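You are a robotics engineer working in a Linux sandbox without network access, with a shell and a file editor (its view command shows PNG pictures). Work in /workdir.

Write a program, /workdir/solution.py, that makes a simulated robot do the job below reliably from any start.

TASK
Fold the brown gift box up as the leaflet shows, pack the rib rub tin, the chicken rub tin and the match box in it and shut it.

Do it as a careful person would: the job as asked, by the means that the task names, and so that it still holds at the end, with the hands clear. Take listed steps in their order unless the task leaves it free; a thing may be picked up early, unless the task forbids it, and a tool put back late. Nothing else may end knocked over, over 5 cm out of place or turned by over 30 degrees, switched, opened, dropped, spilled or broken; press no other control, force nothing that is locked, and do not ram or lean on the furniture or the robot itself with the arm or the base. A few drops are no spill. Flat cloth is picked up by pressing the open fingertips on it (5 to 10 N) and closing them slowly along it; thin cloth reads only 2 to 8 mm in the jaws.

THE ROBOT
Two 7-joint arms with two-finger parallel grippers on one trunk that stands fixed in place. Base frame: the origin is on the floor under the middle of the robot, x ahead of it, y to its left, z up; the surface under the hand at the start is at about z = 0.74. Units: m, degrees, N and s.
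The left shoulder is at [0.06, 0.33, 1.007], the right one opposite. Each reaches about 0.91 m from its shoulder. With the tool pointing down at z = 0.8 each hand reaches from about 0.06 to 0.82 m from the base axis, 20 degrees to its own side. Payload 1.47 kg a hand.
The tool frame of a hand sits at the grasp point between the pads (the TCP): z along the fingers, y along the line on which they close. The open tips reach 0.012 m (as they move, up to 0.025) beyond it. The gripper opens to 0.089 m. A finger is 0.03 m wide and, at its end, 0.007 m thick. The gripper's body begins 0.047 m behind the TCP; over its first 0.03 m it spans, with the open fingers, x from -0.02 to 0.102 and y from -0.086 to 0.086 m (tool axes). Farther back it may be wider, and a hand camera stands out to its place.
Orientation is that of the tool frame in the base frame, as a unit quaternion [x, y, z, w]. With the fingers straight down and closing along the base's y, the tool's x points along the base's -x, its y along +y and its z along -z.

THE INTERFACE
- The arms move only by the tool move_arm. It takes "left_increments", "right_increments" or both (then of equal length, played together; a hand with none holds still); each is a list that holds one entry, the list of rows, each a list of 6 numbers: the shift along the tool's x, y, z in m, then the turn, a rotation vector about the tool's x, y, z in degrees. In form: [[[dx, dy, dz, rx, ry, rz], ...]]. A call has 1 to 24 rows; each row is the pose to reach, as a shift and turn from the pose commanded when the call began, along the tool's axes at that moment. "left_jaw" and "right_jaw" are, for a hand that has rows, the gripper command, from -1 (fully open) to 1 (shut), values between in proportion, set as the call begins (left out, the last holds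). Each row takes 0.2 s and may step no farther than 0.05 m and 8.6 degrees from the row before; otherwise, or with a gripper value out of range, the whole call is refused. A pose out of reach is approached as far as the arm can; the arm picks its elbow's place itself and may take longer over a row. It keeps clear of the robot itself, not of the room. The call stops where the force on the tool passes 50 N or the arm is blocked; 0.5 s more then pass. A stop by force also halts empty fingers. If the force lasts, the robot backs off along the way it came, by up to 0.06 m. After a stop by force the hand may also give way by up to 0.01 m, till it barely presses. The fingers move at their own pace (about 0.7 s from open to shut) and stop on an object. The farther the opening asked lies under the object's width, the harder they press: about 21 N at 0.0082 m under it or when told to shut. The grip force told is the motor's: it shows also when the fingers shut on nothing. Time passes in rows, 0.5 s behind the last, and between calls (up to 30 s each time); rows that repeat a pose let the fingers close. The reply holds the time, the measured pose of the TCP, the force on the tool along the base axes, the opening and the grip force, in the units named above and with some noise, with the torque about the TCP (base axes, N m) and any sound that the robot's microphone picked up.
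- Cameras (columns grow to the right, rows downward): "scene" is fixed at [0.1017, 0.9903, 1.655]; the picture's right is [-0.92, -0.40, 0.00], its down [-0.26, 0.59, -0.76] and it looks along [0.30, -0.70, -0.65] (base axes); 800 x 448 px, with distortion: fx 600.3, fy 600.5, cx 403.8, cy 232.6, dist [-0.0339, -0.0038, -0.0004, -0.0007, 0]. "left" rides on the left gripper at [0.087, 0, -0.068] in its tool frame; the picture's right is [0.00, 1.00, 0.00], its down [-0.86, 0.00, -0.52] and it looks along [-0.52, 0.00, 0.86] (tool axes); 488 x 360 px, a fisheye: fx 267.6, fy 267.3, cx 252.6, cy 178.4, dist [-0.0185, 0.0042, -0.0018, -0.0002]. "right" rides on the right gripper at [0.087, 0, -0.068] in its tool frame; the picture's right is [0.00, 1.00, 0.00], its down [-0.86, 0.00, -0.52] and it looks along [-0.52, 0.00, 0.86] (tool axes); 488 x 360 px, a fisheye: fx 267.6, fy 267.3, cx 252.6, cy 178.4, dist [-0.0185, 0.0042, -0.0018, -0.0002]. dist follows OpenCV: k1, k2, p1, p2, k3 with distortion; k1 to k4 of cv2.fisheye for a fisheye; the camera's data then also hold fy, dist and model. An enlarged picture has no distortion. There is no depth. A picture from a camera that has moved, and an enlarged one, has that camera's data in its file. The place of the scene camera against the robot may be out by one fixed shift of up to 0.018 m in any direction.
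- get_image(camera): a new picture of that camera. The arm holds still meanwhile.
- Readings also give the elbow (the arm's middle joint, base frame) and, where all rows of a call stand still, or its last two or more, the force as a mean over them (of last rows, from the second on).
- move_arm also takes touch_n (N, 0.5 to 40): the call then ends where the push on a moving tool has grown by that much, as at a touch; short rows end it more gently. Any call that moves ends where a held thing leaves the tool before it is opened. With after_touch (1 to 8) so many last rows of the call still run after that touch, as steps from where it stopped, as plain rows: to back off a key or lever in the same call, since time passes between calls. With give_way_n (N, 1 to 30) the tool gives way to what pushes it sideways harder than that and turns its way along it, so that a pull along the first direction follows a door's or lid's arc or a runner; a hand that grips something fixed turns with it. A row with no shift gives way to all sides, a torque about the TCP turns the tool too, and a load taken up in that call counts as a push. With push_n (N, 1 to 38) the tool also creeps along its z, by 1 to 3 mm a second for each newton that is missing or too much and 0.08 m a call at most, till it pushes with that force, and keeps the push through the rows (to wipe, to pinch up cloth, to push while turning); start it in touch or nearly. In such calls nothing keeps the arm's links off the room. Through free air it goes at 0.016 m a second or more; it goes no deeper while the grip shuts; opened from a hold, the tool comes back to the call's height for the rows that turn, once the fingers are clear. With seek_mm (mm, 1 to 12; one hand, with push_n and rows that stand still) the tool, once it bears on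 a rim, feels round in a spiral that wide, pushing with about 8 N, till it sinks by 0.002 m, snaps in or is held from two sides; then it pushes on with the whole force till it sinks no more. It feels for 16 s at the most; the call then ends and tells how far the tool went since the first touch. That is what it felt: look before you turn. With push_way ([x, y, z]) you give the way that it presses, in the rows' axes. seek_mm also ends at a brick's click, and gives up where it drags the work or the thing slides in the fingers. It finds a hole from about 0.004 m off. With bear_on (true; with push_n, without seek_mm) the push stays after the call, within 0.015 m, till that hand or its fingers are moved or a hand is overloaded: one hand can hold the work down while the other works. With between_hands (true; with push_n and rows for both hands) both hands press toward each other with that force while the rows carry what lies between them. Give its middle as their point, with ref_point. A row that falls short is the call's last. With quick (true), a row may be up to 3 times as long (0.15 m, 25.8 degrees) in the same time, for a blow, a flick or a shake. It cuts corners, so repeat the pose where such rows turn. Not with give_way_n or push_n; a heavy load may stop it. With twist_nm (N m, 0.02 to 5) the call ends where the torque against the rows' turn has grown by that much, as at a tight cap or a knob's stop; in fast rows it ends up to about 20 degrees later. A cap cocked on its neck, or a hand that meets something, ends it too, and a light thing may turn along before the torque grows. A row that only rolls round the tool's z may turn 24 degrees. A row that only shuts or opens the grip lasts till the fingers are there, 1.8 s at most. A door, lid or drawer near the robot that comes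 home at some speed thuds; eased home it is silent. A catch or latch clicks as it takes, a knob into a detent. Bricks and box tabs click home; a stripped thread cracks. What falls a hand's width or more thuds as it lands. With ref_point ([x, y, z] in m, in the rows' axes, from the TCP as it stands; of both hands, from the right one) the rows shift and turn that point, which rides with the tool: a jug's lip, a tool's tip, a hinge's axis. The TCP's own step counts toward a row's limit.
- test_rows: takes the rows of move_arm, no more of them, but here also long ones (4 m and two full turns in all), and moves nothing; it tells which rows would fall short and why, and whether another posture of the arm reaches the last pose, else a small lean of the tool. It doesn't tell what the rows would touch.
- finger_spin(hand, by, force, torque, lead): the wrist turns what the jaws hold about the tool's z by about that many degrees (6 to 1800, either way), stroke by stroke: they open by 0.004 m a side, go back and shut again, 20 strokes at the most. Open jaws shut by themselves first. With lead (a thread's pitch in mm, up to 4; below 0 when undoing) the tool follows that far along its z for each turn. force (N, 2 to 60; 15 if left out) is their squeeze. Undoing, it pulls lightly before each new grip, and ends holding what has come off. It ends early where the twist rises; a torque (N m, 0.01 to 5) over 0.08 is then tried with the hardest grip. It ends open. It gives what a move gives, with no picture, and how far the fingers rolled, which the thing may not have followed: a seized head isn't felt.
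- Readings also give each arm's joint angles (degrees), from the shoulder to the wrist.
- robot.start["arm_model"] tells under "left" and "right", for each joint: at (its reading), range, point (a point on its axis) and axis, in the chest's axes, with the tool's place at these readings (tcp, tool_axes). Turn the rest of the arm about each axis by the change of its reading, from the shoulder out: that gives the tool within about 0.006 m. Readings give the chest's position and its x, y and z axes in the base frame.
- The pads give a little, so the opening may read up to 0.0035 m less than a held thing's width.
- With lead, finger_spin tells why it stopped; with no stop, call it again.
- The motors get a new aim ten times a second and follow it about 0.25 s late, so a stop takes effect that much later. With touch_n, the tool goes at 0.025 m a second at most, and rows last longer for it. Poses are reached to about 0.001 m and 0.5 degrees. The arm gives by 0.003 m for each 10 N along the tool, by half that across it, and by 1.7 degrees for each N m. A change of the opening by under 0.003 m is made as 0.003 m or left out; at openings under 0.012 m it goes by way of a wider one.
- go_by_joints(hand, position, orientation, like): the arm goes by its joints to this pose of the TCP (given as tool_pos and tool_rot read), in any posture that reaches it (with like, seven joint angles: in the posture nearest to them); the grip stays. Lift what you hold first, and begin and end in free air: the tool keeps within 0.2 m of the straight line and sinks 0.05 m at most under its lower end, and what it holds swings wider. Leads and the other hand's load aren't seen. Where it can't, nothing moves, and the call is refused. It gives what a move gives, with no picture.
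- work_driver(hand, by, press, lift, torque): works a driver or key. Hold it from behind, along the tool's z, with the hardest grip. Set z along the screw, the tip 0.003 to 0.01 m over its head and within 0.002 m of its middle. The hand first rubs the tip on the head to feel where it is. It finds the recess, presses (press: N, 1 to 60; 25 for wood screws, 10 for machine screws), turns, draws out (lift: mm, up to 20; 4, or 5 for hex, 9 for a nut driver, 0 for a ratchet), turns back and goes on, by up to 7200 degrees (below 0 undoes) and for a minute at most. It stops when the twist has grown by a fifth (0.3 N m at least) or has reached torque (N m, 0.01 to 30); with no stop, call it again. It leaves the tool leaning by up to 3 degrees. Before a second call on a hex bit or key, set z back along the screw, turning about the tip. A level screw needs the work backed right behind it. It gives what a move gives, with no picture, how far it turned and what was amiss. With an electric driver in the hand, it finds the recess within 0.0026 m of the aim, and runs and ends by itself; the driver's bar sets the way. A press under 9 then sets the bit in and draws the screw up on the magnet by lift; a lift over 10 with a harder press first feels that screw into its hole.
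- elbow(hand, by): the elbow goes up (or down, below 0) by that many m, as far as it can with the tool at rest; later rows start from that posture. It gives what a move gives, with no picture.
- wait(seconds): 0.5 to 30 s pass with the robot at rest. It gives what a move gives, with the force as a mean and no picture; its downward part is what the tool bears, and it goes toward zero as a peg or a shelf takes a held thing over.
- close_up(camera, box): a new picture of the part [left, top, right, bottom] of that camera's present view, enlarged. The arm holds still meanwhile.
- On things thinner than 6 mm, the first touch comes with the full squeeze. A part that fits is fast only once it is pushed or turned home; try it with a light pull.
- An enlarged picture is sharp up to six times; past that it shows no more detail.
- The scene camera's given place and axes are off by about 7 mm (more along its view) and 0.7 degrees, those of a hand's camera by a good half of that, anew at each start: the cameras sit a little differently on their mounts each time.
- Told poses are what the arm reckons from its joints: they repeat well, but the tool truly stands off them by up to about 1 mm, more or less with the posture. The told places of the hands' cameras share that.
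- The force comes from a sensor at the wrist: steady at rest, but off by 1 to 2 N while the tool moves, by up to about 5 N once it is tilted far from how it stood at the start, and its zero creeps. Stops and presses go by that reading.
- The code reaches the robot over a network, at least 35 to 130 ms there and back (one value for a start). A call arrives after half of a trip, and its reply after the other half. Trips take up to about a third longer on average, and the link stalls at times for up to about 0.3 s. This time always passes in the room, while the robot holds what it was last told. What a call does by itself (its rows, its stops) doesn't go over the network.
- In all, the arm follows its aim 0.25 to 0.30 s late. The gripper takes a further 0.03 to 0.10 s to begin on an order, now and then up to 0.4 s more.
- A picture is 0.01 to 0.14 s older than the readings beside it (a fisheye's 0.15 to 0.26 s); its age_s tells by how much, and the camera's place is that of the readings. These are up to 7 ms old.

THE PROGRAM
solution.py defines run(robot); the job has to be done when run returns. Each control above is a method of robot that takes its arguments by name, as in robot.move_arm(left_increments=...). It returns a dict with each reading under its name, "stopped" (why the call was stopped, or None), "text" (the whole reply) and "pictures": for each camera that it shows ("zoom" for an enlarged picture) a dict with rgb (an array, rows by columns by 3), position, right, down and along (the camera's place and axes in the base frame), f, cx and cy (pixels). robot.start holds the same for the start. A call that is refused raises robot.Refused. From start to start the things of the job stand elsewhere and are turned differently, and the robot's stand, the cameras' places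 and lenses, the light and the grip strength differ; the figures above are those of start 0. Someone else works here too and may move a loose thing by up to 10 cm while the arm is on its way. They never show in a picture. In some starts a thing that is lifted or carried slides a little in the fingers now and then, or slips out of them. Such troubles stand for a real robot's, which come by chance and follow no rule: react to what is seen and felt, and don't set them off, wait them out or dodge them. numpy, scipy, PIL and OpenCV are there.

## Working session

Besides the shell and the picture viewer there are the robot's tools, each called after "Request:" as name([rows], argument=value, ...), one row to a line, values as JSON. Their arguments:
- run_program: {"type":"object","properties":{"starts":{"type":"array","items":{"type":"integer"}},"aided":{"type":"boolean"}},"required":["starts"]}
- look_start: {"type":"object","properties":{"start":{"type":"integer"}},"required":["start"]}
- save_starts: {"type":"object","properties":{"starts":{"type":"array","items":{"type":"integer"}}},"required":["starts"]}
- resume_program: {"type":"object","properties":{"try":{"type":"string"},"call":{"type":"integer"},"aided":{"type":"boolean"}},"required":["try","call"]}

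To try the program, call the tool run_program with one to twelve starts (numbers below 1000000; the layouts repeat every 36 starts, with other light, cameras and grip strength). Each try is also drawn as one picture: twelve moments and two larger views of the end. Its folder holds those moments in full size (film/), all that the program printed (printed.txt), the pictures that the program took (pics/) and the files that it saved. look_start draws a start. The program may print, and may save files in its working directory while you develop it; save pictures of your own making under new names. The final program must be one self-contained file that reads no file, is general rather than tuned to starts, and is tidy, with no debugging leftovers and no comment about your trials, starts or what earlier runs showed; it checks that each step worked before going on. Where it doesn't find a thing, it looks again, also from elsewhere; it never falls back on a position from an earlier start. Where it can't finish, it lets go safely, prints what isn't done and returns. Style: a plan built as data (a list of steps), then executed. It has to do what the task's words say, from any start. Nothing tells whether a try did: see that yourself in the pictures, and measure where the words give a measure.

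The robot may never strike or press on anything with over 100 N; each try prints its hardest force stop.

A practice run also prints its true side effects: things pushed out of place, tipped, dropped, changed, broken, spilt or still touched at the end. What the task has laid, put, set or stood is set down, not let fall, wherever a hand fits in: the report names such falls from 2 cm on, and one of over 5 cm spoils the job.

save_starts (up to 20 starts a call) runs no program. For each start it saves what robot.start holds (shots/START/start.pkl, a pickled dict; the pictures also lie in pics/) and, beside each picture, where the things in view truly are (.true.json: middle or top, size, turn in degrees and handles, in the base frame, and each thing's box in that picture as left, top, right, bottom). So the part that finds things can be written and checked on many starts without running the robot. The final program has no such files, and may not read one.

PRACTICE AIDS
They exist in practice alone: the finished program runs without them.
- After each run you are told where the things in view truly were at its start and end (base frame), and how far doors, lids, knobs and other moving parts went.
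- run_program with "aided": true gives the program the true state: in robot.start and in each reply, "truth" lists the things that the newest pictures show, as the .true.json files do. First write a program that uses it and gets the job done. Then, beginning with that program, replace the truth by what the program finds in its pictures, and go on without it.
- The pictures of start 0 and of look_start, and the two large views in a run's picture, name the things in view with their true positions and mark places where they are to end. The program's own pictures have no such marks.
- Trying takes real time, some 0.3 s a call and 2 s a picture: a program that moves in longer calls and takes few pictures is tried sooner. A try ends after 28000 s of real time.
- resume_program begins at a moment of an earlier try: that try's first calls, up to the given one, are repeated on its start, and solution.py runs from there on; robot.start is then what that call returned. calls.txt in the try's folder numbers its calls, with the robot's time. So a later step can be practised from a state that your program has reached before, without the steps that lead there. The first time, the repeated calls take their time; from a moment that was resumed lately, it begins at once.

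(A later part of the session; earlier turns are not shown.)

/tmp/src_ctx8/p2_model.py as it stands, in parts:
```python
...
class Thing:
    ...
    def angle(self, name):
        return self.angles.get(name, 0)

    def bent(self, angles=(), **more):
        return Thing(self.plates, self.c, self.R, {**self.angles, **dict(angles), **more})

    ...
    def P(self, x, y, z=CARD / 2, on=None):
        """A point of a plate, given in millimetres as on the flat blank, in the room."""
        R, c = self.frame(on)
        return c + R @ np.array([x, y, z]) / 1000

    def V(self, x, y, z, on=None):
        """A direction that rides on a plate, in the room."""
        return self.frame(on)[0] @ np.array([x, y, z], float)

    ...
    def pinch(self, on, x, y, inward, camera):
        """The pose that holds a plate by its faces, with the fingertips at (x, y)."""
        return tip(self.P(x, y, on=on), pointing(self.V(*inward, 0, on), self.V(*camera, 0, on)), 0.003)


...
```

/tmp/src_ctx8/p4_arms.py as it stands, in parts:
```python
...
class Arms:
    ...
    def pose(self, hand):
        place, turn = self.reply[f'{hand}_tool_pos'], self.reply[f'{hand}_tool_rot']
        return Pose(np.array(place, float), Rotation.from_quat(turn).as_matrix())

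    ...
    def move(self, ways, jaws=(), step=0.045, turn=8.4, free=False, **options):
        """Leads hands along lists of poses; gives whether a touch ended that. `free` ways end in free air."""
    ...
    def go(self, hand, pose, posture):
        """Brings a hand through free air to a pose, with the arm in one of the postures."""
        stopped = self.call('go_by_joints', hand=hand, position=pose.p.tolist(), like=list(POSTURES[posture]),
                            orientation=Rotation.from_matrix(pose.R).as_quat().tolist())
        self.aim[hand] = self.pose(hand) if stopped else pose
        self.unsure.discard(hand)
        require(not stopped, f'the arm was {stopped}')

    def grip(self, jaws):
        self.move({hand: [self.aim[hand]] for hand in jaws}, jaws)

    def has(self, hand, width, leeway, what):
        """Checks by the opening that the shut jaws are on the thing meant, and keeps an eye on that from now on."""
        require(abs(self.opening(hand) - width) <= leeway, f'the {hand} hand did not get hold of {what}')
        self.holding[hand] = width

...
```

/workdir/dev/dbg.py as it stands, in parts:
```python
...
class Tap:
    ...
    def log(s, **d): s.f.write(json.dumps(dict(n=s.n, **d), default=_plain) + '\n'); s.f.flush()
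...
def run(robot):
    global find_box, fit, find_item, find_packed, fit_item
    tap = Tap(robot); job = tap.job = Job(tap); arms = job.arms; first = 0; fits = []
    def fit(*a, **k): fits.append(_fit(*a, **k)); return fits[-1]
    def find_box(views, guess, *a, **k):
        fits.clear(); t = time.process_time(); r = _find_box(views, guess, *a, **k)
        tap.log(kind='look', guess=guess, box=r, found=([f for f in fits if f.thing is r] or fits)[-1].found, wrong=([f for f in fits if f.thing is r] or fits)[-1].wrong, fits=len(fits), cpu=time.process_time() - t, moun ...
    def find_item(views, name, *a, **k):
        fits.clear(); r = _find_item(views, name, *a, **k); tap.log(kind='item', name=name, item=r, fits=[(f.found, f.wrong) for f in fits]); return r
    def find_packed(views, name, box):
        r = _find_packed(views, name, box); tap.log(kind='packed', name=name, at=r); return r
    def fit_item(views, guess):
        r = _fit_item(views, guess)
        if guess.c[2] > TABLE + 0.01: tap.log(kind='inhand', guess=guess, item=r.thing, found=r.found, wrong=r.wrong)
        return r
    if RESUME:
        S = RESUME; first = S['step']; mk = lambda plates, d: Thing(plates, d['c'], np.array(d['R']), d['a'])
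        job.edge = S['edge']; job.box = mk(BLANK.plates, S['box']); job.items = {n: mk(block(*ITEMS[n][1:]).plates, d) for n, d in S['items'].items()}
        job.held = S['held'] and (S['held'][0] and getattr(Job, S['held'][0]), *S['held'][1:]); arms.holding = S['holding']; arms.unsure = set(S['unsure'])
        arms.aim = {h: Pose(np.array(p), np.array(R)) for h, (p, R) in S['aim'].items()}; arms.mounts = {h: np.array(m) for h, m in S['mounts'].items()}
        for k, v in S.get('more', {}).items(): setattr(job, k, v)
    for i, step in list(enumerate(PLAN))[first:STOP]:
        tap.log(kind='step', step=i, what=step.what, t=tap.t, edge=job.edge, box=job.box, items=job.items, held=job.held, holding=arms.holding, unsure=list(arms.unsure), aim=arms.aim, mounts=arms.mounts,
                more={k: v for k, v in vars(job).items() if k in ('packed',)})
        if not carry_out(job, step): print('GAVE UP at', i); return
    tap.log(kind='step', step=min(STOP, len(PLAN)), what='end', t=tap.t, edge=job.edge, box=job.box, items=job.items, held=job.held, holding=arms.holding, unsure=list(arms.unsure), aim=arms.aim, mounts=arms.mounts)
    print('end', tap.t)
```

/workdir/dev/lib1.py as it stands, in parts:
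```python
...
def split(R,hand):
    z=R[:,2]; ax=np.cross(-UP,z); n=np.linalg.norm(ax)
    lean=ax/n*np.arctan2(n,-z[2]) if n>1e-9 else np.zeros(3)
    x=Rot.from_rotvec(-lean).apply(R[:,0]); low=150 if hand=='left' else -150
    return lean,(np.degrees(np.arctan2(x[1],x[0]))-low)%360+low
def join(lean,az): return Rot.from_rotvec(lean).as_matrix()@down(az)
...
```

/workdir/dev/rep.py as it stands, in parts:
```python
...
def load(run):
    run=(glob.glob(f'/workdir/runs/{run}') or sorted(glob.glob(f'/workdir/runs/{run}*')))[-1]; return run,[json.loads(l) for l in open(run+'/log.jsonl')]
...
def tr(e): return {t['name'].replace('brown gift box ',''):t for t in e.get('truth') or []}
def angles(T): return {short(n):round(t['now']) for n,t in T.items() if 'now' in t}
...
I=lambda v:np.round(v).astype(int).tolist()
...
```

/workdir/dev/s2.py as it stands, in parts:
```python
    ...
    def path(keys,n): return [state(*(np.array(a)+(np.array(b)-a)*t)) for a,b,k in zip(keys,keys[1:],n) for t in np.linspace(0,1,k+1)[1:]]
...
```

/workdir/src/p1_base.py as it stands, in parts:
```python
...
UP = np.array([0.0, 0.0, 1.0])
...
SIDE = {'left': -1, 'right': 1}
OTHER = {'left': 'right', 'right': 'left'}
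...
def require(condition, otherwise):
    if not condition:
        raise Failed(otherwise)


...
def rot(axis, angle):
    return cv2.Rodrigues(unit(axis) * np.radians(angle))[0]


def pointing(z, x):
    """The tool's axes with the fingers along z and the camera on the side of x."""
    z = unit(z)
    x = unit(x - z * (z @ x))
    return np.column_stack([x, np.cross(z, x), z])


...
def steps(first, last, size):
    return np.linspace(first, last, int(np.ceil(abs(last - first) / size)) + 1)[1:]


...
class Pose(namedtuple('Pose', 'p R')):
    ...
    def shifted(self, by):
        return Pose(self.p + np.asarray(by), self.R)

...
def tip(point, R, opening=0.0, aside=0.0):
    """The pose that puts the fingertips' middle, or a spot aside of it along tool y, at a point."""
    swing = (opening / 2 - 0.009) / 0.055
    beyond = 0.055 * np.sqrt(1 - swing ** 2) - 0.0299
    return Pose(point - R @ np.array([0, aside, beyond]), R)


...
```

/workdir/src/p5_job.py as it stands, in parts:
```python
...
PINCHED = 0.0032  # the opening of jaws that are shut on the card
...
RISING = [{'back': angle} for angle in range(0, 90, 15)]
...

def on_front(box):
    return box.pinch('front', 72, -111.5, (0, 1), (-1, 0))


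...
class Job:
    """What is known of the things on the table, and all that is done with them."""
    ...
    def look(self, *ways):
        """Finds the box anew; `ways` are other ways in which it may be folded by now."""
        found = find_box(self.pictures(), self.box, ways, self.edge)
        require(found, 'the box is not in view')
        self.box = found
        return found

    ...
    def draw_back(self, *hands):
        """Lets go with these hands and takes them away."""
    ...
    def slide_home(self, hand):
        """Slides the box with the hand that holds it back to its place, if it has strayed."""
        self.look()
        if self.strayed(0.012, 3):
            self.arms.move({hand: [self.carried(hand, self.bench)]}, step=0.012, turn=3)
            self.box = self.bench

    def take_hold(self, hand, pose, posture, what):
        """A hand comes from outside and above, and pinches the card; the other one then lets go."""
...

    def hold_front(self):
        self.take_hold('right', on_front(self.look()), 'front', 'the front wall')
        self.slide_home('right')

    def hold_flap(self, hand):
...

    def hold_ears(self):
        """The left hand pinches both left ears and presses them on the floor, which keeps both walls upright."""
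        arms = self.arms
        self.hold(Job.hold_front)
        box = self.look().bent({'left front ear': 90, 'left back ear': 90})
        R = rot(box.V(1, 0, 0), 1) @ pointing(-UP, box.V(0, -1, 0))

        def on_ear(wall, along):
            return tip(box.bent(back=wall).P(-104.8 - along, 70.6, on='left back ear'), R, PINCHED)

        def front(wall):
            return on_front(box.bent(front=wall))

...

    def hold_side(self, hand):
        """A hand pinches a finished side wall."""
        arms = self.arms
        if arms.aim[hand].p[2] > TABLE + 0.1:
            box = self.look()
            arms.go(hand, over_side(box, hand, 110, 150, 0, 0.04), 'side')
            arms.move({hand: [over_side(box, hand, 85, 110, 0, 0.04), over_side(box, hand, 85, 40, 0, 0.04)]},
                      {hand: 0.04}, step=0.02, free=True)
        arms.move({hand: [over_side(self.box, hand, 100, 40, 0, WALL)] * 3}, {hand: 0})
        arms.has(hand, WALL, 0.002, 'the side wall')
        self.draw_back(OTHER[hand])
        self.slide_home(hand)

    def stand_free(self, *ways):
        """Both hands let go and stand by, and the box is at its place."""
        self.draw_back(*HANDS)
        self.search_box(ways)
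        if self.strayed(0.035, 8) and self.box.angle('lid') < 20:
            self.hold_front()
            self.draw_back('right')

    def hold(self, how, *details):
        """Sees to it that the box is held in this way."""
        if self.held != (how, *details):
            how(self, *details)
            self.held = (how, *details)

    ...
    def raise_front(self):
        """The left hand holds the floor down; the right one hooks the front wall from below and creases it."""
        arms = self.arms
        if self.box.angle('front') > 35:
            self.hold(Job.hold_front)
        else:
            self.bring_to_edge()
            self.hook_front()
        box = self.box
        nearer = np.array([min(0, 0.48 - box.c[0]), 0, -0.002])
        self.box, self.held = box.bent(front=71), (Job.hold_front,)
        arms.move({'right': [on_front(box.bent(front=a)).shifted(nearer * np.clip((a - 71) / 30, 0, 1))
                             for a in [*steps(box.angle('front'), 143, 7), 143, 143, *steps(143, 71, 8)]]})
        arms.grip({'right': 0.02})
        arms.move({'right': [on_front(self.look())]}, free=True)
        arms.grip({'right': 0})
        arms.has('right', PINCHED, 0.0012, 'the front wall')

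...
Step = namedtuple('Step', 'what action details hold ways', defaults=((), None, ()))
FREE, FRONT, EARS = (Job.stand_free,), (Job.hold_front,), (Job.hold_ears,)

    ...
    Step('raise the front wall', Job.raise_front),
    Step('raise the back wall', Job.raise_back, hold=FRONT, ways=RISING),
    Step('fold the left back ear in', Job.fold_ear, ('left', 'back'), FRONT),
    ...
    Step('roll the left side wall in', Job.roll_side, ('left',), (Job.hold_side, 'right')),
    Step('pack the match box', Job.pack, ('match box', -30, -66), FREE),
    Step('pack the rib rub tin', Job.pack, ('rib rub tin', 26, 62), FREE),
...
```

```bash
cd /workdir && python3 dev/rep.py 047_start59 6 9 -v | cut -c1-200; python3 dev/rep.py 047_start69 6 7 -v | cut -c1-200
```

```text
/workdir/runs/047_start59
## 6 fold the right front ear in t=366 n=210
  #210 look 286/0 at [496, -2] -90 err [0, 1] -0.3 fl-3 | lbe=84 bw=65 fw=71 lfe=89
  #211 372s hold_ears:927 l e=[-1, 0, 0] 0.3 F=[0, 0, 0] o=0.0  | [496, -3, 741] -90.0 
  #212 374s hold_ears:928 l e=[0, 0, 0] 0.3 F=[0, 0, 0] o=54.9  | [496, -3, 741] -90.0 
  #213 376s hold_ears:929 l e=[0, 0, 0] 0.3 F=[0, 0, 0] o=2.8  | [496, -3, 741] -90.0 lbe=90
  #214 378s hold_ears:931 l e=[0, -1, 3] 0.4 F=[-2, 1, 4] o=3.1  | [496, -3, 741] -90.0 bw=86
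  #215 380s hold_ears:932 l e=[0, 0, 0] 0.3 F=[0, 0, 0] o=40.0 r e=[0, 0, 1] 0.5 F=[0, 0, 3] o=3.1  | [498, -5, 742] -90.0 lbe=84 fw=79 bw=76
  #216 382s hold_ears:933 l e=[0, 0, 0] 0.4 F=[0, -1, 0] o=3.1  | [498, -5, 742] -90.0 lbe=88
  #217 383s hold_ears:935 l e=[0, -1, 2] 0.4 F=[1, -1, 4] o=3.1 r e=[0, 0, 1] 0.6 F=[0, 0, 4] o=2.8  | [497, -4, 741] -90.0 fw=89 bw=85
  #218 385s hold_ears:938 l e=[0, 0, 0] 0.3 F=[0, -2, 0] o=3.1  | [496, -4, 741] -89.0 
  #219 386s draw_back:873 r e=[1, 0, 0] 0.1 F=[0, 0, 0] o=30.7  | [496, -2, 741] -90.0 
  #220 389s draw_back:875 r e=[1, 0, 0] 0.1 F=[0, 0, 0] o=30.7  | [495, -2, 741] -90.0 
  #221 394s stand_by:808 r e=[0, 1, 0] 0.1 F=[0, 0, 0] o=30.7  | [495, -2, 741] -90.0 
  #224 look 248/0 at [496, -1] -90 err [1, 1] -0.4  | 
  #225 398s fold_ear:1126 r e=[0, 0, 0] 0.0 F=[0, 0, 0] o=30.7  | [495, -2, 742] -90.0 
  #226 400s fold_ear:1127 r e=[0, 0, 0] 0.1 F=[1, 0, 0] o=0.0  | [495, -2, 742] -90.0 
  #227 404s fold_ear:1128 r e=[0, -1, 0] 0.2 F=[0, -2, 0] o=0.0  | [518, 7, 742] -78.0 lfe=94 lbe=98 rfe=3 fw=92
  #228 406s fold_ear:1129 r e=[0, 0, 0] 0.2 F=[1, 0, 0] o=0.0  | [497, -2, 741] -90.0 lfe=90 lbe=90
  #229 410s stand_by:808 r e=[0, 0, 0] 0.3 F=[0, 0, 0] o=0.0  | [497, -2, 741] -90.0 
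  #232 look 256/0 at [497, -1] -90 err [0, 1] -12.3  | 
  #233 413s draw_back:873 l e=[0, 0, 0] 0.2 F=[0, 0, 0] o=30.7  | [497, -2, 741] -90.0 lbe=84 bw=78 fw=70
  #234 415s draw_back:875 l e=[0, 0, 0] 0.3 F=[0, 0, 0] o=30.7  | [497, -2, 741] -90.0 
  #235 421s stand_by:808 l e=[0, 0, 0] 0.1 F=[-1, 0, 0] o=30.7  | [497, -2, 741] -90.0 
  #238 look 476/0 at [497, -1] -90 err [0, 1] 0.0  | 
  #239 426s take_hold:898 r e=[0, 0, 0] 0.3 F=[0, 0, 0] o=0.0  | [497, -2, 741] -90.0 
  #240 428s take_hold:899 r e=[0, 1, 0] 0.2 F=[1, 0, 0] o=45.0  | [497, -2, 741] -90.0 
  #241 429s take_hold:900 r e=[0, 0, 0] 0.3 F=[0, 0, 0] o=3.1  | [497, -2, 742] -90.0 
  #244 look 289/0 at [498, -2] -90 err [1, 1] -0.1  | 
  #245 436s hold_ears:927 l e=[0, 0, 0] 0.2 F=[0, 0, 0] o=30.7  | [497, -3, 742] -90.0 bw=73
  #246 438s hold_ears:928 l e=[0, 0, 1] 0.2 F=[-1, 0, 0] o=54.9  | [497, -3, 742] -90.0 
  #247 440s hold_ears:929 l e=[0, 0, 0] 0.2 F=[0, 0, 0] o=2.8  | [497, -3, 742] -90.0 lbe=90
  #248 441s hold_ears:931 l e=[0, 0, 3] 0.3 F=[-2, 0, 5] o=2.8  | [497, -3, 742] -90.0 bw=83
  #249 444s hold_ears:932 l e=[0, 0, 0] 0.3 F=[0, 0, 0] o=40.0 r e=[0, 0, 0] 0.2 F=[0, 0, 0] o=2.8  | [498, -4, 742] -90.0 lbe=84 fw=80 bw=76
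  #250 445s hold_ears:933 l e=[0, 0, 0] 0.2 F=[0, 0, 0] o=3.1  | [498, -4, 742] -90.0 lbe=89
  #251 447s hold_ears:935 l e=[1, 0, 1] 0.2 F=[2, 0, 2] o=3.1 r e=[-1, 0, 0] 0.3 F=[-1, -1, 0] o=3.1  | [497, -3, 742] -90.0 fw=90 bw=86
  #252 448s hold_ears:938 l e=[0, 1, -1] 0.2 F=[0, -1, 1] o=3.1  | [496, -3, 742] -90.0 
  #253 450s draw_back:873 r e=[0, 0, 0] 0.2 F=[0, 0, 0] o=30.7  | [496, -2, 741] -90.0 
  #254 452s draw_back:875 r e=[0, 1, 0] 0.2 F=[1, 0, 0] o=30.7  | [496, -2, 742] -90.0 
  #255 457s stand_by:808 r e=[0, -1, 0] 0.2 F=[1, 0, 0] o=30.7  | [496, -3, 742] -90.0 
  #258 look 243/0 at [497, -1] -90 err [1, 2] -0.6  | 
  #259 462s fold_ear:1126 r e=[0, 0, 0] 0.2 F=[0, 0, 0] o=30.7  | [496, -3, 742] -90.0 
  #260 464s fold_ear:1127 r e=[0, -1, 0] 0.2 F=[0, 0, 0] o=0.0  | [496, -3, 742] -90.0 
  #261 467s fold_ear:1128 r e=[2, -2, 1] 1.0 F=[2, -4, 3] o=0.0  | [491, 2, 742] -92.0 rfe=158 lbe=93 lfe=94 rbe=8
  #262 470s fold_ear:1129 r e=[0, 0, 0] 0.1 F=[1, 0, 0] o=0.0  | [494, -2, 741] -91.0 lbe=90 lfe=90
  #263 474s stand_by:808 r e=[0, 0, 0] 0.2 F=[0, 0, 0] o=0.0  | [494, -2, 741] -91.0 rfe=81
  #266 look 281/0 at [494, -1] -91 err [0, 1] 1.3  | 
## 7 fold the right back ear in t=475 n=266
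  #267 477s fold_ear:1126 r e=[-1, 0, 0] 0.2 F=[1, 0, 0] o=0.0  | [494, -2, 741] -91.0 rbe=-1
  #268 479s fold_ear:1127 r e=[0, 0, 0] 0.1 F=[1, 0, 0] o=0.0  | [495, -2, 741] -91.0 
  #269 483s fold_ear:1128 r e=[0, 0, 0] 0.1 F=[0, 0, 0] o=0.0  | [500, -2, 742] -88.0 rbe=161
  #270 486s fold_ear:1129 r e=[0, 0, 0] 0.1 F=[0, 0, 0] o=0.0  | [496, -3, 741] -90.0 
  #271 488s stand_by:808 r e=[0, 0, 0] 0.3 F=[0, 0, 0] o=0.0  | [495, -3, 741] -90.0 rbe=83
  #274 look 307/0 at [496, -1] -90 err [1, 2] -2.6  | 
## 8 roll the right side wall in t=489 n=274
  #275 493s roll_side:1147 r e=[0, 0, 0] 0.3 F=[1, 0, 0] o=0.0  | [495, -3, 741] -90.0 
  #276 494s roll_side:1148 l e=[0, 0, 1] 0.3 F=[0, -1, 1] o=2.8 r e=[0, 0, 0] 0.2 F=[1, 0, 0] o=0.0  | [495, -1, 761] -90.0 low=10
  #277 496s roll_side:1149 r e=[0, 0, 0] 0.1 F=[1, 0, 0] o=0.0  | [494, -1, 761] -90.0 
  #278 499s roll_side:1152 l e=[0, 0, 1] 0.0 F=[-1, 0, 2] o=3.1 r e=[0, 0, 0] 0.1 F=[1, -1, 0] o=0.0  | [495, -2, 742] -90.0 low=1 riw=6 rwt=6 rfe=89 row=85
  #279 502s roll_side:1156 r e=[0, 0, 0] 0.4 F=[1, 1, 2] o=60.1  | [494, -2, 741] -91.0 rwt=87 row=90 riw=42 rbe=90
  #280 503s roll_side:1157 r e=[0, 0, 0] 0.2 F=[0, 1, 1] o=40.3  | [495, -3, 741] -90.0 riw=67
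  #281 505s roll_side:1159 r e=[0, 0, 0] 0.2 F=[1, 0, 0] o=30.4  | [495, -3, 742] -90.0 riw=73
  #282 506s roll_side:1159 r e=[0, 0, 0] 0.4 F=[1, 1, 0] o=23.2  | [495, -4, 742] -90.0 riw=86 rwt=82
  #283 508s roll_side:1160 r e=[0, 0, 0] 0.2 F=[-1, -2, 1] o=9.3  | [495, -1, 741] -90.0 riw=110 rwt=70
  #284 510s roll_side:1164 r e=[0, 1, 0] 0.2 F=[0, 0, 0] o=69.8  | [495, -2, 741] -90.0 
  #285 512s roll_side:1165 r e=[1, 2, -3] 0.4 F=[-5, -3, 14] o=69.8  | [495, -2, 741] -90.0 
  #286 513s roll_side:1166 r e=[0, 0, 0] 0.1 F=[0, 0, 0] o=69.8  | [495, -2, 742] -90.0 
  #287 515s draw_back:873 l e=[0, 0, 1] 0.1 F=[0, 0, 0] o=30.7 r e=[1, 0, 0] 0.0 F=[0, 0, 0] o=88.7  | [495, -2, 741] -90.0 lbe=84
  #288 517s draw_back:875 l e=[0, 1, 0] 0.2 F=[0, 0, 0] o=30.7 r e=[1, -1, 1] 0.1 F=[0, 0, 0] o=88.7  | [495, -2, 741] -90.0 
  #289 523s stand_by:808 l e=[-1, 0, 0] 0.2 F=[0, 0, 0] o=30.7  | [495, -2, 741] -90.0 
  #290 526s stand_by:808 r e=[0, 0, 0] 0.3 F=[0, 0, 0] o=88.7  | [495, -2, 741] -90.0 
  #293 look 412/106 x27 NONE | 
  #294 529s look_round:816 l e=[0, 0, 0] 0.2 F=[0, 0, 0] o=88.7 r e=[0, 0, 0] 0.2 F=[0, 0, 0] o=88.7  | [495, -2, 741] -90.0 
  #295 535s look_round:818 l e=[0, 0, 0] 0.2 F=[0, 0, 0] o=88.7  | [495, -2, 741] -90.0 
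  #296 541s look_round:818 r e=[1, 0, 0] 0.3 F=[0, 0, 0] o=88.7  | [495, -2, 741] -90.0 
  #300 544s look_round:821 l e=[1, 0, 0] 0.1 F=[0, 0, 0] o=88.7 r e=[0, 0, 1] 0.2 F=[0, 0, 0] o=88.7  | [495, -2, 741] -90.0 
  #304 547s look_round:821 l e=[0, 0, 0] 0.3 F=[0, 0, 0] o=88.7 r e=[0, 1, 0] 0.3 F=[0, 0, 0] o=88.7  | [495, -2, 741] -90.0 
  #308 550s look_round:821 l e=[0, 0, 0] 0.1 F=[0, 0, 0] o=88.7 r e=[0, 0, 0] 0.1 F=[0, 0, 0] o=88.7  | [495, -2, 741] -90.0 
  #311 look 1390/397 x27 NONE | 
  #312 556s stand_by:808 l e=[0, 0, 0] 0.3 F=[0, 0, 0] o=88.7  | [495, -2, 741] -90.0 
  #313 558s stand_by:808 r e=[0, 0, 0] 0.3 F=[0, 0, 0] o=88.7  | [495, -2, 741] -90.0 
  #316 look 440/106 x27 NONE | 
  #317 562s look_round:816 l e=[0, 1, 0] 0.0 F=[0, 0, 0] o=88.7 r e=[0, 1, 0] 0.2 F=[0, 0, 1] o=88.7  | [495, -2, 741] -90.0 
  #318 568s look_round:818 l e=[0, 0, 0] 0.0 F=[0, 0, 0] o=88.7  | [495, -2, 741] -90.0 
  #319 574s look_round:818 r e=[0, 0, 0] 0.2 F=[0, 0, 0] o=88.7  | [495, -2, 741] -90.0 
  #323 577s look_round:821 l e=[0, 0, 0] 0.2 F=[0, 0, -1] o=88.7 r e=[0, 0, 0] 0.2 F=[0, 0, 0] o=88.7  | [495, -2, 741] -90.0 
  #327 580s look_round:821 l e=[0, 0, 0] 0.2 F=[0, 0, 0] o=88.7 r e=[0, 0, 0] 0.3 F=[0, 0, 0] o=88.7  | [495, -2, 741] -90.0 
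  #331 583s look_round:821 l e=[0, 0, 0] 0.1 F=[0, 0, 0] o=88.7 r e=[0, 0, 0] 0.2 F=[0, 0, 0] o=88.7  | [495, -2, 741] -90.0 
  #334 look 1398/404 x27 NONE | 
  #335 589s stand_by:808 l e=[0, 0, 0] 0.2 F=[0, 0, 0] o=88.7  | [495, -2, 741] -90.0 
  #336 591s stand_by:808 r e=[0, 0, 0] 0.3 F=[0, 0, 0] o=88.7  | [495, -2, 741] -90.0 
  #339 look 434/106 x27 NONE | 
  #340 595s look_round:816 l e=[0, 0, 0] 0.2 F=[0, 0, 0] o=88.7 r e=[0, 0, 0] 0.2 F=[0, 0, 0] o=88.7  | [495, -2, 741] -90.0 
  #341 600s look_round:818 l e=[0, 0, 0] 0.3 F=[0, 0, 0] o=88.7  | [495, -2, 741] -90.0 
  #342 606s look_round:818 r e=[0, 0, 0] 0.3 F=[0, 0, 0] o=88.7  | [495, -2, 741] -90.0 
  #346 610s look_round:821 l e=[0, 0, 0] 0.2 F=[0, 0, 0] o=88.7 r e=[1, -1, 0] 0.3 F=[0, 0, 0] o=88.7  | [495, -2, 741] -90.0 
  #350 613s look_round:821 l e=[0, -1, 0] 0.0 F=[0, 0, 0] o=88.7 r e=[0, 0, 0] 0.4 F=[0, 0, 0] o=88.7  | [495, -2, 741] -90.0 
  #354 616s look_round:821 l e=[0, -1, 0] 0.2 F=[0, 0, 0] o=88.7 r e=[0, 0, 0] 0.3 F=[0, 0, 0] o=88.7  | [495, -2, 741] -90.0 
  #357 look 1399/405 x27 NONE | 
  #358 622s stand_by:808 l e=[0, 1, 0] 0.2 F=[0, 0, 0] o=88.7  | [495, -2, 741] -90.0 
  #359 624s stand_by:808 r e=[0, 0, 0] 0.2 F=[0, 0, 0] o=88.7  | [495, -2, 741] -90.0 
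  #362 look 443/107 x27 NONE | 
  #363 627s look_round:816 l e=[0, 0, 0] 0.2 F=[0, 0, 0] o=88.7 r e=[1, 0, 1] 0.2 F=[0, 0, 1] o=88.7  | [495, -2, 741] -90.0 
  #364 633s look_round:818 l e=[0, 0, 0] 0.3 F=[0, 0, 0] o=88.7  | [495, -2, 741] -90.0 
  #365 639s look_round:818 r e=[1, 0, 0] 0.2 F=[0, 0, 0] o=88.7  | [495, -2, 741] -90.0 
  #369 642s look_round:821 l e=[0, -1, 0] 0.4 F=[0, 0, -1] o=88.7 r e=[0, 0, 1] 0.4 F=[0, 0, 0] o=88.7  | [495, -2, 741] -90.0 
  #373 645s look_round:821 l e=[0, 0, 0] 0.3 F=[0, 0, 0] o=88.7 r e=[0, 0, 0] 0.4 F=[0, 0, 0] o=88.7  | [495, -2, 741] -90.0 
  #377 648s look_round:821 l e=[0, 0, 0] 0.3 F=[0, 0, 0] o=88.7 r e=[0, 0, 0] 0.2 F=[0, 0, 0] o=88.7  | [495, -2, 741] -90.0 
  #380 look 1385/399 x27 NONE | 
  #381 655s stand_by:808 l e=[0, 0, 0] 0.1 F=[0, 0, 0] o=88.7  | [495, -2, 741] -90.0 
  #382 656s stand_by:808 r e=[0, 0, 0] 0.0 F=[0, 0, 0] o=88.7  | [495, -2, 741] -90.0 
/workdir/runs/047_start69
## 6 fold the right front ear in t=190 n=119
  #119 look 295/0 at [499, 0] -90 err [1, 0] 0.5  | lfe=89 fw=70 lbe=84 bw=66
  #120 196s hold_ears:927 l e=[0, 0, 0] 0.3 F=[0, 0, 0] o=0.0  | [498, 1, 742] -90.0 
  #121 198s hold_ears:928 l e=[0, 0, 0] 0.3 F=[0, 0, 0] o=55.1  | [498, 1, 742] -90.0 
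  #122 199s hold_ears:929 l e=[0, 0, 0] 0.2 F=[0, 0, 0] o=2.6  | [498, 1, 742] -90.0 lbe=90
  #123 202s hold_ears:931 l e=[1, 0, 4] 0.4 F=[-3, 1, 6] o=3.3  | [499, 0, 741] -90.0 bw=84
  #124 204s hold_ears:932 l e=[0, 0, 0] 0.2 F=[0, 0, 0] o=39.9 r e=[1, 2, 4] 0.5 F=[-3, -1, 8] o=2.6  | [501, 1, 742] -90.0 lbe=84 fw=80 bw=77
  #125 205s hold_ears:933 l e=[0, 0, 0] 0.2 F=[0, 0, 0] o=3.3  | [501, 1, 741] -90.0 lbe=91
  #126 207s hold_ears:935 l e=[2, 0, 3] 0.3 F=[1, 0, 4] o=3.3 r e=[2, 1, 4] 0.8 F=[0, 0, 6] o=3.3  | [502, 1, 741] -89.0 fw=88 bw=85
  #127 208s hold_ears:938 l e=[1, 0, 1] 0.3 F=[3, 0, 1] o=3.3  | [501, 1, 741] -89.0 
  #128 210s draw_back:873 r e=[2, 1, 4] 0.7 F=[0, 0, 0] o=30.7  | [500, 1, 741] -89.0 
  #129 212s draw_back:875 r e=[-1, 0, 0] 0.2 F=[0, 0, 0] o=30.7  | [500, 1, 741] -89.0 
  #130 216s stand_by:808 r e=[0, 0, 0] 0.1 F=[0, 0, 0] o=30.7  | [500, 1, 741] -89.0 
  #133 look 232/0 at [500, 1] -89 err [0, 0] 0.2  | 
  #134 220s fold_ear:1126 r e=[0, 0, 0] 0.2 F=[0, 0, 0] o=30.7  | [499, 1, 741] -90.0 
  #135 222s fold_ear:1127 r e=[0, 0, 0] 0.3 F=[0, 0, 0] o=0.0  | [499, 0, 741] -90.0 
  #136 226s fold_ear:1128 r e=[0, 0, 0] 0.2 F=[0, -1, 0] o=0.0  | [497, 1, 741] -91.0 rfe=169
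  #137 228s fold_ear:1129 r e=[-1, 0, 0] 0.3 F=[0, 0, 0] o=0.0  | [498, 0, 741] -90.0 
  #138 232s stand_by:808 r e=[0, 0, 0] 0.2 F=[0, 0, 0] o=0.0  | [499, 0, 742] -90.0 rfe=87
  #141 look 282/2 at [500, 1] -90 err [1, 1] 1.2  | 
## 7 fold the right back ear in t=233 n=141
```

```bash
cd /workdir && cat > /tmp/roll.py <<'E'
import sys; sys.path.insert(0,'/workdir/dev')
from rep import *
import os
for run in sorted(sum([glob.glob(f'/workdir/runs/{a}*') for a in sys.argv[1:]],[])):
    if not os.path.exists(run+'/log.jsonl'): continue
    _,L=load(os.path.basename(run)); T={}; out=[]; k=0
    for e in L:
        if e['kind']=='step' and out: print(os.path.basename(run)[:3]+os.path.basename(run)[9:],' '.join(out)); out=[]; k=0
        if e['kind']=='call':
            T.update(tr(e)); A=angles(T); r=e['r']; at=e['at'][0].split(':')[0] if e['at'] else ''
            if e['call']!='move_arm' or at!='roll_side': continue
            h='right' if 'right_increments' in e['args'] and 'left_increments' not in e['args'] else 'left' if 'right_increments' not in e['args'] else None
            if not h: continue
            s=h[0]; k+=1
            if 3<=k<=8:
                out.append(f"{A.get(s+'ow')}/{A.get(s+'wt')}/{A.get(s+'iw')}"+(f"o{r[h+'_opening']*1000:.0f}" if k in (5,6) else '')+'*'*sum(x.count('click') for x in e['heard'])+(f" f{A['fw']}b{A['bw']}" if k in (3,8) else ''))
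    if out: print(os.path.basename(run),' '.join(out))
E
python3 /tmp/roll.py 047 045
```

```text
04546 90/89/68 f88b84 90/89/75 89/79/91o22 90/71/110o10 90/74/105 90/84/96** f88b84
04546 90/99/57 f88b87 89/98/64 89/85/82o24 90/71/109o9 90/79/100 90/87/93** f89b87
04551 90/99/57 f90b87 90/99/63 89/81/87o22 90/70/110o9 90/79/100 90/87/92** f89b87
04551 90/99/56 f90b88 90/99/62 89/84/84o24 90/72/108o9 90/79/100 90/88/92** f90b88
04554 90/99/59 f89b86 90/99/63 89/80/90o22 90/71/109o9 90/79/100 90/88/92** f89b86
04554 90/99/57 f89b88 89/92/70 89/80/89o22 90/71/109o10 90/78/101 90/86/93** f89b88
04568 90/93/63 f87b85 90/93/70 89/82/87o23 90/70/110o9 90/76/104 90/87/93** f87b85
04568 90/99/58 f87b87 90/99/63 89/83/84o24 90/72/108o9 90/79/100 90/86/93** f89b87
04569 90/98/59 f90b86 89/98/65 89/83/85o23 90/71/109o9 90/79/100 90/87/93** f90b86
04569 90/99/57 f90b88 90/99/62 89/85/82o24 90/71/109o10 90/79/100 90/88/92** f90b88
047_start59 90/89/67 f89b84 90/89/73 89/82/86o23 90/70/110o9 90/69/110 90/69/110 f89b84
04760 90/99/58 f90b86 89/90/75 89/84/83o24 90/71/109o10 90/79/100 90/86/93** f90b86
04760 90/98/58 f90b88 89/98/64 89/84/83o24 90/71/109o9 90/79/101 90/86/94** f90b88
04769 90/99/57 f90b87 90/99/63 89/85/82o24 90/72/108o9 90/80/100 90/88/92** f90b87
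04769 90/99/57 f90b88 90/99/62 89/84/84o24 90/71/109o9 90/80/100 90/88/92** f90b88
04770 90/91/65 f88b84 90/91/71 89/82/86o23 90/70/110o9 90/75/105 90/85/94** f88b84
04770 90/99/58 f88b88 89/98/64 89/83/85o24 90/71/109o9 90/79/100 90/88/91** f89b88
04782 90/99/58 f90b87 90/99/62 89/85/82o24 90/71/109o9 90/80/100 90/87/92** f90b87
04782 90/99/56 f90b88 89/92/68 89/87/79o25 90/71/109o9 90/79/100 90/86/93** f90b88
04790 89/98/61 f88b85 89/98/65 89/84/84o23 90/71/109o9 90/78/101 90/86/93** f88b85
04790 90/99/58 f88b88 89/98/64 89/84/83o24 90/71/109o9 90/79/101 90/88/92** f89b88
```

```bash
cd /workdir && cat > /tmp/r2.py <<'E'
import sys; sys.path.insert(0,'/workdir/dev')
from rep import *
for run in sys.argv[1:]:
    _,L=load(run); T={}; n=0
    for e in L:
        if e['kind']=='call':
            T.update(tr(e)); r=e['r']
            if e['call']=='move_arm' and e['at'][0].startswith('press') or e['call']=='move_arm' and 'push_n' in e['args'] and e['at'][0].startswith('roll_side') and 'right_increments' in e['args']:
                b=np.array(T['brown gift box']['centre'])
                print(run,e['n'],'tcp',np.round((np.array(r['right_tool_pos'])-b)*1000,1),'F',r['right_contact_force'],'T',r['right_torque'])
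                for k in ('right front ear','right back ear','right outer wall','right wall top','right inner wall','front wall','back wall'):
                    t=T[k]; print('   ',k,t['now'],I((np.array(t['centre'])-b)*1000) if 'centre' in t else '', {a:v for a,v in t.items() if a in('size','tilt')})
E
python3 /tmp/r2.py 047_start59 047_start70 047_start69; ls runs/047_start59/pics | tail -50 | head -20
```

```text
047_start59 285 tcp [ -41.6 -101.9   30.9] F [-4.7, -2.6, 14.4] T [0.16, 0.1, 0.05]
    right front ear 89.9 [-37, -105, 36] {}
    right back ear 89.9 [40, -105, 39] {}
    right outer wall 90.3 [0, -108, 37] {}
    right wall top 69.0 [0, -105, 75] {}
    right inner wall 109.8 [0, -101, 40] {}
    front wall 88.8 [-67, 0, 37] {}
    back wall 83.9 [70, 0, 38] {}
047_start70 189 tcp [ -40.4 -101.9   29.1] F [-5.7, -2.0, 15.1] T [0.12, -0.01, 0.03]
    right front ear 90.0 [-37, -105, 37] {}
    right back ear 90.1 [41, -104, 38] {}
    right outer wall 90.3 [1, -108, 37] {}
    right wall top 85.3 [1, -104, 74] {}
    right inner wall 94.1 [1, -100, 38] {}
    front wall 87.8 [-68, 0, 37] {}
    back wall 84.3 [71, 9, 56] {}
047_start70 336 tcp [ -20.3 -258.3  365.4] F [-0.4, -0.5, -0.3] T [0.07, -0.07, -0.03]
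    right front ear 89.6 [-36, -105, 36] {}
    right back ear 89.6 [36, -105, 35] {}
    right outer wall 89.7 [0, -109, 37] {}
    right wall top 84.2 [0, -105, 74] {}
    right inner wall 95.2 [0, -102, 38] {}
    front wall 89.4 [-67, 0, 37] {}
    back wall 91.0 [66, 0, 37] {}
047_start70 337 tcp [ -20.2 -258.3  365.4] F [-0.3, -0.5, -0.6] T [0.08, -0.06, -0.03]
    right front ear 89.6 [-36, -105, 36] {}
    right back ear 89.6 [36, -105, 35] {}
    right outer wall 89.7 [0, -109, 37] {}
    right wall top 84.2 [0, -105, 74] {}
    right inner wall 95.2 [0, -102, 38] {}
    front wall 89.3 [-67, 0, 37] {}
    back wall 91.0 [66, 0, 37] {}
047_start69 160 tcp [ -42.4 -104.2   29.2] F [-5.5, -3.1, 13.7] T [0.15, 0.01, 0.05]
    right front ear 90.0 [-36, -106, 36] {}
    right back ear 90.0 [39, -105, 37] {}
    right outer wall 90.3 [0, -109, 37] {}
    right wall top 87.7 [0, -105, 74] {}
    right inner wall 91.8 [0, -101, 38] {}
    front wall 89.7 [-67, -1, 37] {}
    back wall 86.8 [67, 8, 56] {}
047_start69 317 tcp [ -23.  -260.1  365.7] F [-0.1, -0.1, 0.0] T [0.01, -0.03, -0.02]
    right front ear 89.6 [-36, -106, 36] {}
    right back ear 89.6 [36, -105, 35] {}
    right outer wall 89.6 [1, -109, 37] {}
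    right wall top 87.8 [1, -106, 74] {}
    right inner wall 91.7 [1, -102, 38] {}
    front wall 89.7 [-66, -1, 37] {}
    back wall 91.0 [66, 0, 37] {}
047_start69 318 tcp [ -23.1 -260.1  365.7] F [-0.1, -0.2, 0.0] T [0.02, -0.03, -0.02]
    right front ear 89.6 [-36, -106, 36] {}
    right back ear 89.6 [36, -105, 35] {}
    right outer wall 89.6 [1, -109, 37] {}
    right wall top 87.8 [1, -106, 74] {}
    right inner wall 91.7 [1, -102, 38] {}
    front wall 89.3 [-67, -1, 37] {}
    back wall 91.0 [66, 0, 37] {}
370_right.json
370_right.png
373_left.json
373_left.png
374_right.json
374_right.png
377_left.json
377_left.png
378_right.json
378_right.png
382_left.json
382_left.png
383_right.json
383_right.png
389_left.json
389_left.png
390_right.json
390_right.png
393_left.json
393_left.png
```

```bash
cd /workdir && cp -r src /tmp/src_ctx9 && python3 - <<'E'
p='src/p5_job.py'; s=open(p).read()
def rep(a,b,n=1):
    global s
    assert s.count(a)==n,(a,s.count(a)); s=s.replace(a,b)
rep("""def on_front(box):
    return box.pinch('front', 72, -111.5, (0, 1), (-1, 0))
""","""def on_front(box, hand='right'):
    return box.pinch('front', SIDE[hand] * 72, -111.5, (0, 1), (-SIDE[hand], 0))
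""")
rep("""    def hold_front(self):
        self.take_hold('right', on_front(self.look()), 'front', 'the front wall')
        self.slide_home('right')
""","""    def hold_front(self, hand):
        self.draw_back(OTHER[hand])
        self.take_hold(hand, on_front(self.look(), hand), 'front', 'the front wall')
        self.slide_home(hand)
""")
a=s.index("    def hold_ears(self):"); b=s.index("    def hold_side(self, hand):")
s=s[:a]+'''    def hold_ears(self, hand):
        """A hand pinches both ears of its side and presses them on the floor, which keeps both walls upright."""
        arms, k, helper = self.arms, SIDE[hand], OTHER[hand]
        self.hold(Job.hold_front, helper)
        box = self.look().bent({f'{hand} front ear': 90, f'{hand} back ear': 90})
        R = rot(box.V(1, 0, 0), 1) @ pointing(-UP, box.V(0, -1, 0))

        def on_ear(wall, along):
            return tip(box.bent(back=wall).P(k * (104.8 + along), 70.6, on=f'{hand} back ear'), R, PINCHED)

        def front(wall):
            return on_front(box.bent(front=wall), helper)

        # The back wall is set upright by its ear alone first, so that the two ears come close enough together.
        lean = min(box.angle('back'), 86)
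        first = on_ear(lean, 52)
        arms.go(hand, first.shifted(box.V(k * 0.01, -0.02, 0.15)), 'ears')
        arms.move({hand: [first.shifted(UP * 0.07), first]}, {hand: 0.055}, step=0.03, free=True)
        arms.grip({hand: 0})
        arms.has(hand, PINCHED, 0.0012, 'the back ear')
        arms.move({hand: [on_ear(a, 52) for a in [*steps(lean, 90, 4), 90, 90]]})
        arms.move({hand: [on_ear(90, 52)] * 3 + [on_ear(80, 66.5)], helper: [front(80)]}, {hand: 0.04}, step=0.008)
        arms.grip({hand: 0})
        arms.has(hand, PINCHED, 0.0012, 'the ears')
        arms.move({hand: [on_ear(a, 66.5) for a in (83, 86, 88, 90)], helper: [front(a) for a in (83, 86, 88, 90)]})
        last = on_ear(90, 66.5)
        short = np.clip(arms.pose(hand).p[2] - last.p[2], 0, 0.005)
        arms.move({hand: [last.shifted(-UP * short)] * 2 + [last.shifted(UP * 0.001)] * 2})
        self.box = box.bent(front=90, back=90)
        self.draw_back(helper)
        box = self.look()
        require(min(box.angle('front'), box.angle('back')) > 83, 'the walls did not come upright')

'''+s[b:]
rep("""            self.hold_front()
            self.draw_back('right')""","""            self.hold_front('right')
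            self.draw_back('right')""")
rep("            self.hold(Job.hold_front)\n        else:","            self.hold(Job.hold_front, 'right')\n        else:")
rep("box.bent(front=71), (Job.hold_front,)","box.bent(front=71), (Job.hold_front, 'right')")
rep("FREE, FRONT, EARS = (Job.stand_free,), (Job.hold_front,), (Job.hold_ears,)","FREE = (Job.stand_free,)")
a=s.index("    Step('raise the back wall'"); b=s.index("    Step('pack the match box'")
s=s[:a]+"""    Step('raise the back wall', Job.raise_back, hold=(Job.hold_front, 'right'), ways=RISING),
    Step('fold the left back ear in', Job.fold_ear, ('left', 'back'), (Job.hold_front, 'right')),
    Step('fold the left front ear in', Job.fold_ear, ('left', 'front'), (Job.hold_front, 'right')),
    Step('fold the right back ear in', Job.fold_ear, ('right', 'back'), (Job.hold_front, 'left')),
    Step('fold the right front ear in', Job.fold_ear, ('right', 'front'), (Job.hold_front, 'left')),
    Step('roll the left side wall in', Job.roll_side, ('left',), (Job.hold_ears, 'right')),
    Step('roll the right side wall in', Job.roll_side, ('right',), (Job.hold_side, 'left')),
"""+s[b:]
open(p,'w').write(s)
E
sed -i "s/job.held = S\['held'\] and (S\['held'\]\[0\] and getattr(Job, S\['held'\]\[0\]), \*S\['held'\]\[1:\]);/S['held'] = ['hold_front', 'right'] if S['held'] == ['hold_front'] else S['held']; job.held = S['held'] and (S['held'][0] and getattr(Job, S['held'][0]), *S['held'][1:]);/" dev/dbg.py; grep -n "hold_front" dev/dbg.py | cut -c1-150; cat dev/dry2.py | head -70; cat dev/f.sh
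```

```text
53:        S['held'] = ['hold_front', 'right'] if S['held'] == ['hold_front'] else S['held']; job.held = S['held'] and (S['held'][0] and getattr(Job, 
"""Kinematic stand-in for the robot: postures and clearances of the plan. usage: dry2.py edge first last [best tags]"""
import sys,pickle
for f in ('p1_base','p2_model','p3_see','p4_arms','p5_job'): exec(open(f'/workdir/src/{f}.py').read())
Rot=Rotation; np.set_printoptions(precision=2,suppress=True,linewidth=200)
def tipz(o): return 0.055*np.sqrt(1-((o/2-0.009)/0.055)**2)-0.0299
_c=open('/workdir/dev/clear.py').read().split('\n',1)[1].replace("SAMP={n:_samples(v[3]) for n,v in PANELS.items()}","PANELS=BLANK.plates; SAMP={n:_samples(v.outline*1000) for n,v in PANELS.items()}")
exec(_c); exec(open('/workdir/dev/arm.py').read())
def between(a,b,t): return Pose(*a).toward(Pose(*b),t)
def apart(a,b): return Pose(*a).gap(Pose(*b))[1]
_d=open('/workdir/dev/dry.py').read(); _d=_d[_d.index('def links'):].replace('s.job.B if s.job and getattr(s.job,\'still\',True) else None','s.job.box if s.moving else None').replace('s.job.B','s.job.box'); exec(_d)
class Dry2(Dry):
    moving=False
    def name(s):
        f=sys._getframe()
        while not (f.f_code.co_name in vars(Job) and f.f_code.co_name!='hold'): f=f.f_back
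        s.tag=f.f_code.co_name[:12]+f':{f.f_lineno}'
    def move_arm(s,**k):
        s.name(); r=Dry.move_arm(s,**k)
        if k.get('touch_n')==4 and len(k.get('left_increments',k.get('right_increments'))[0])<24: r['stopped']='stopped in row 1 as was asked'
        if k.get('push_n')==15: r['text']='click click'
        return r
    def go_by_joints(s,**k): s.name(); s.tag=s.tag+' '+[n for n,v in POSTURES.items() if list(v)==k['like']][0]; return Dry.go_by_joints(s,**k)
    def check(s,res,B=None):
        Dry.check(s,res,B); e=s.job.edge
        for h in HANDS:
            p,R=fk(h,s.q[h]); W=np.vstack([q/1000@R.T+p for _,q in skin(s.o[h])]); rad=np.zeros(len(W))
            for n,a,b,r in links(h,s.q[h]): W=np.vstack([W,np.linspace(a,b,6)]); rad=np.r_[rad,[r]*6]
            z=W[:,2]-TABLE; d=(e+0.49+0.8*np.clip(z,0,0.3)-W[:,0])*0.78-rad; k=f'{h[0]}~leaflet'; res[k]=min(res.get(k,1e9),d[z<0.33].min()*1000 if (z<0.33).any() else 1e9)
            s.low+=[(s.tag,*w[:2]) for w,r in zip(W,rad) if w[2]-r<TABLE+0.024]
def setup(edge,quiet=False):
    r=Dry2(); r.low=[]; j=Job(r); r.job=j; j.edge=edge; j.box=BLANK.laid((edge+0.17,-0.03),-80); r.quiet=quiet
    j.items={n:block(*ITEMS[n][1:]).laid(p,y) for n,p,y in (('match box',(edge+0.15,0.42),79),('rib rub tin',(edge+0.12,-0.46),140),('chicken rub tin',(edge+0.28,-0.38),20))}
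    Job.look=lambda s,*a:s.box; Job.search_box=lambda s,*a:None; P={}; globals()['find_packed']=lambda v,n,b:(P.setdefault(n,[None,(dict(m=-66,r=62,c=-4)[n[0]],4)])).pop(0); globals()['fit_item']=lambda v,g:Fit(g,30,0,{}); Job.survey=lambda s:s.look_round(); Arms.views=lambda s,h=HANDS:[]; globals()['left_behind']=lambda *a:False; Job.see_item=lambda s,*a:True; Arms.has=lambda s,*a:None
    return r,j
if __name__=='__main__':
    r,j=setup(float(sys.argv[1])); a,b=int(sys.argv[2]),int(sys.argv[3]); only='-q' in sys.argv; r.moving='-m' in sys.argv
    _rep=r.report
    def rep(hs,worst,res):
        if only and min([w[0] for w in worst.values()])>=15 and min(res.values(),default=99)>=r.show: return
        _rep(hs,worst,res)
    r.report=rep
    for i,st in enumerate(PLAN[:b]):
        r.quiet=i<a
        if i==a: r.runs=[]
        if i>=a: print('##',i,st.what)
        if st.hold: j.hold(*st.hold)
        getattr(j,st.action.__name__)(*st.details)
    r.quiet=False; print('time',r.t)
    best(r.runs,[t for t,*_ in r.runs if any(t.endswith(' '+w) for w in sys.argv[4:])])
cut -c1-200 | sed -E 's/[lr]:tip.~table=-?[0-9]+//g; s/[lr]:link~(left|right) (front|back) ear=-?[0-9]//g; s/[lr]:block~lid=7//; s/[lr]:link~(left|right) (outer|top|inner)=4//g' | grep -E '!J|=|Error|line'
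```

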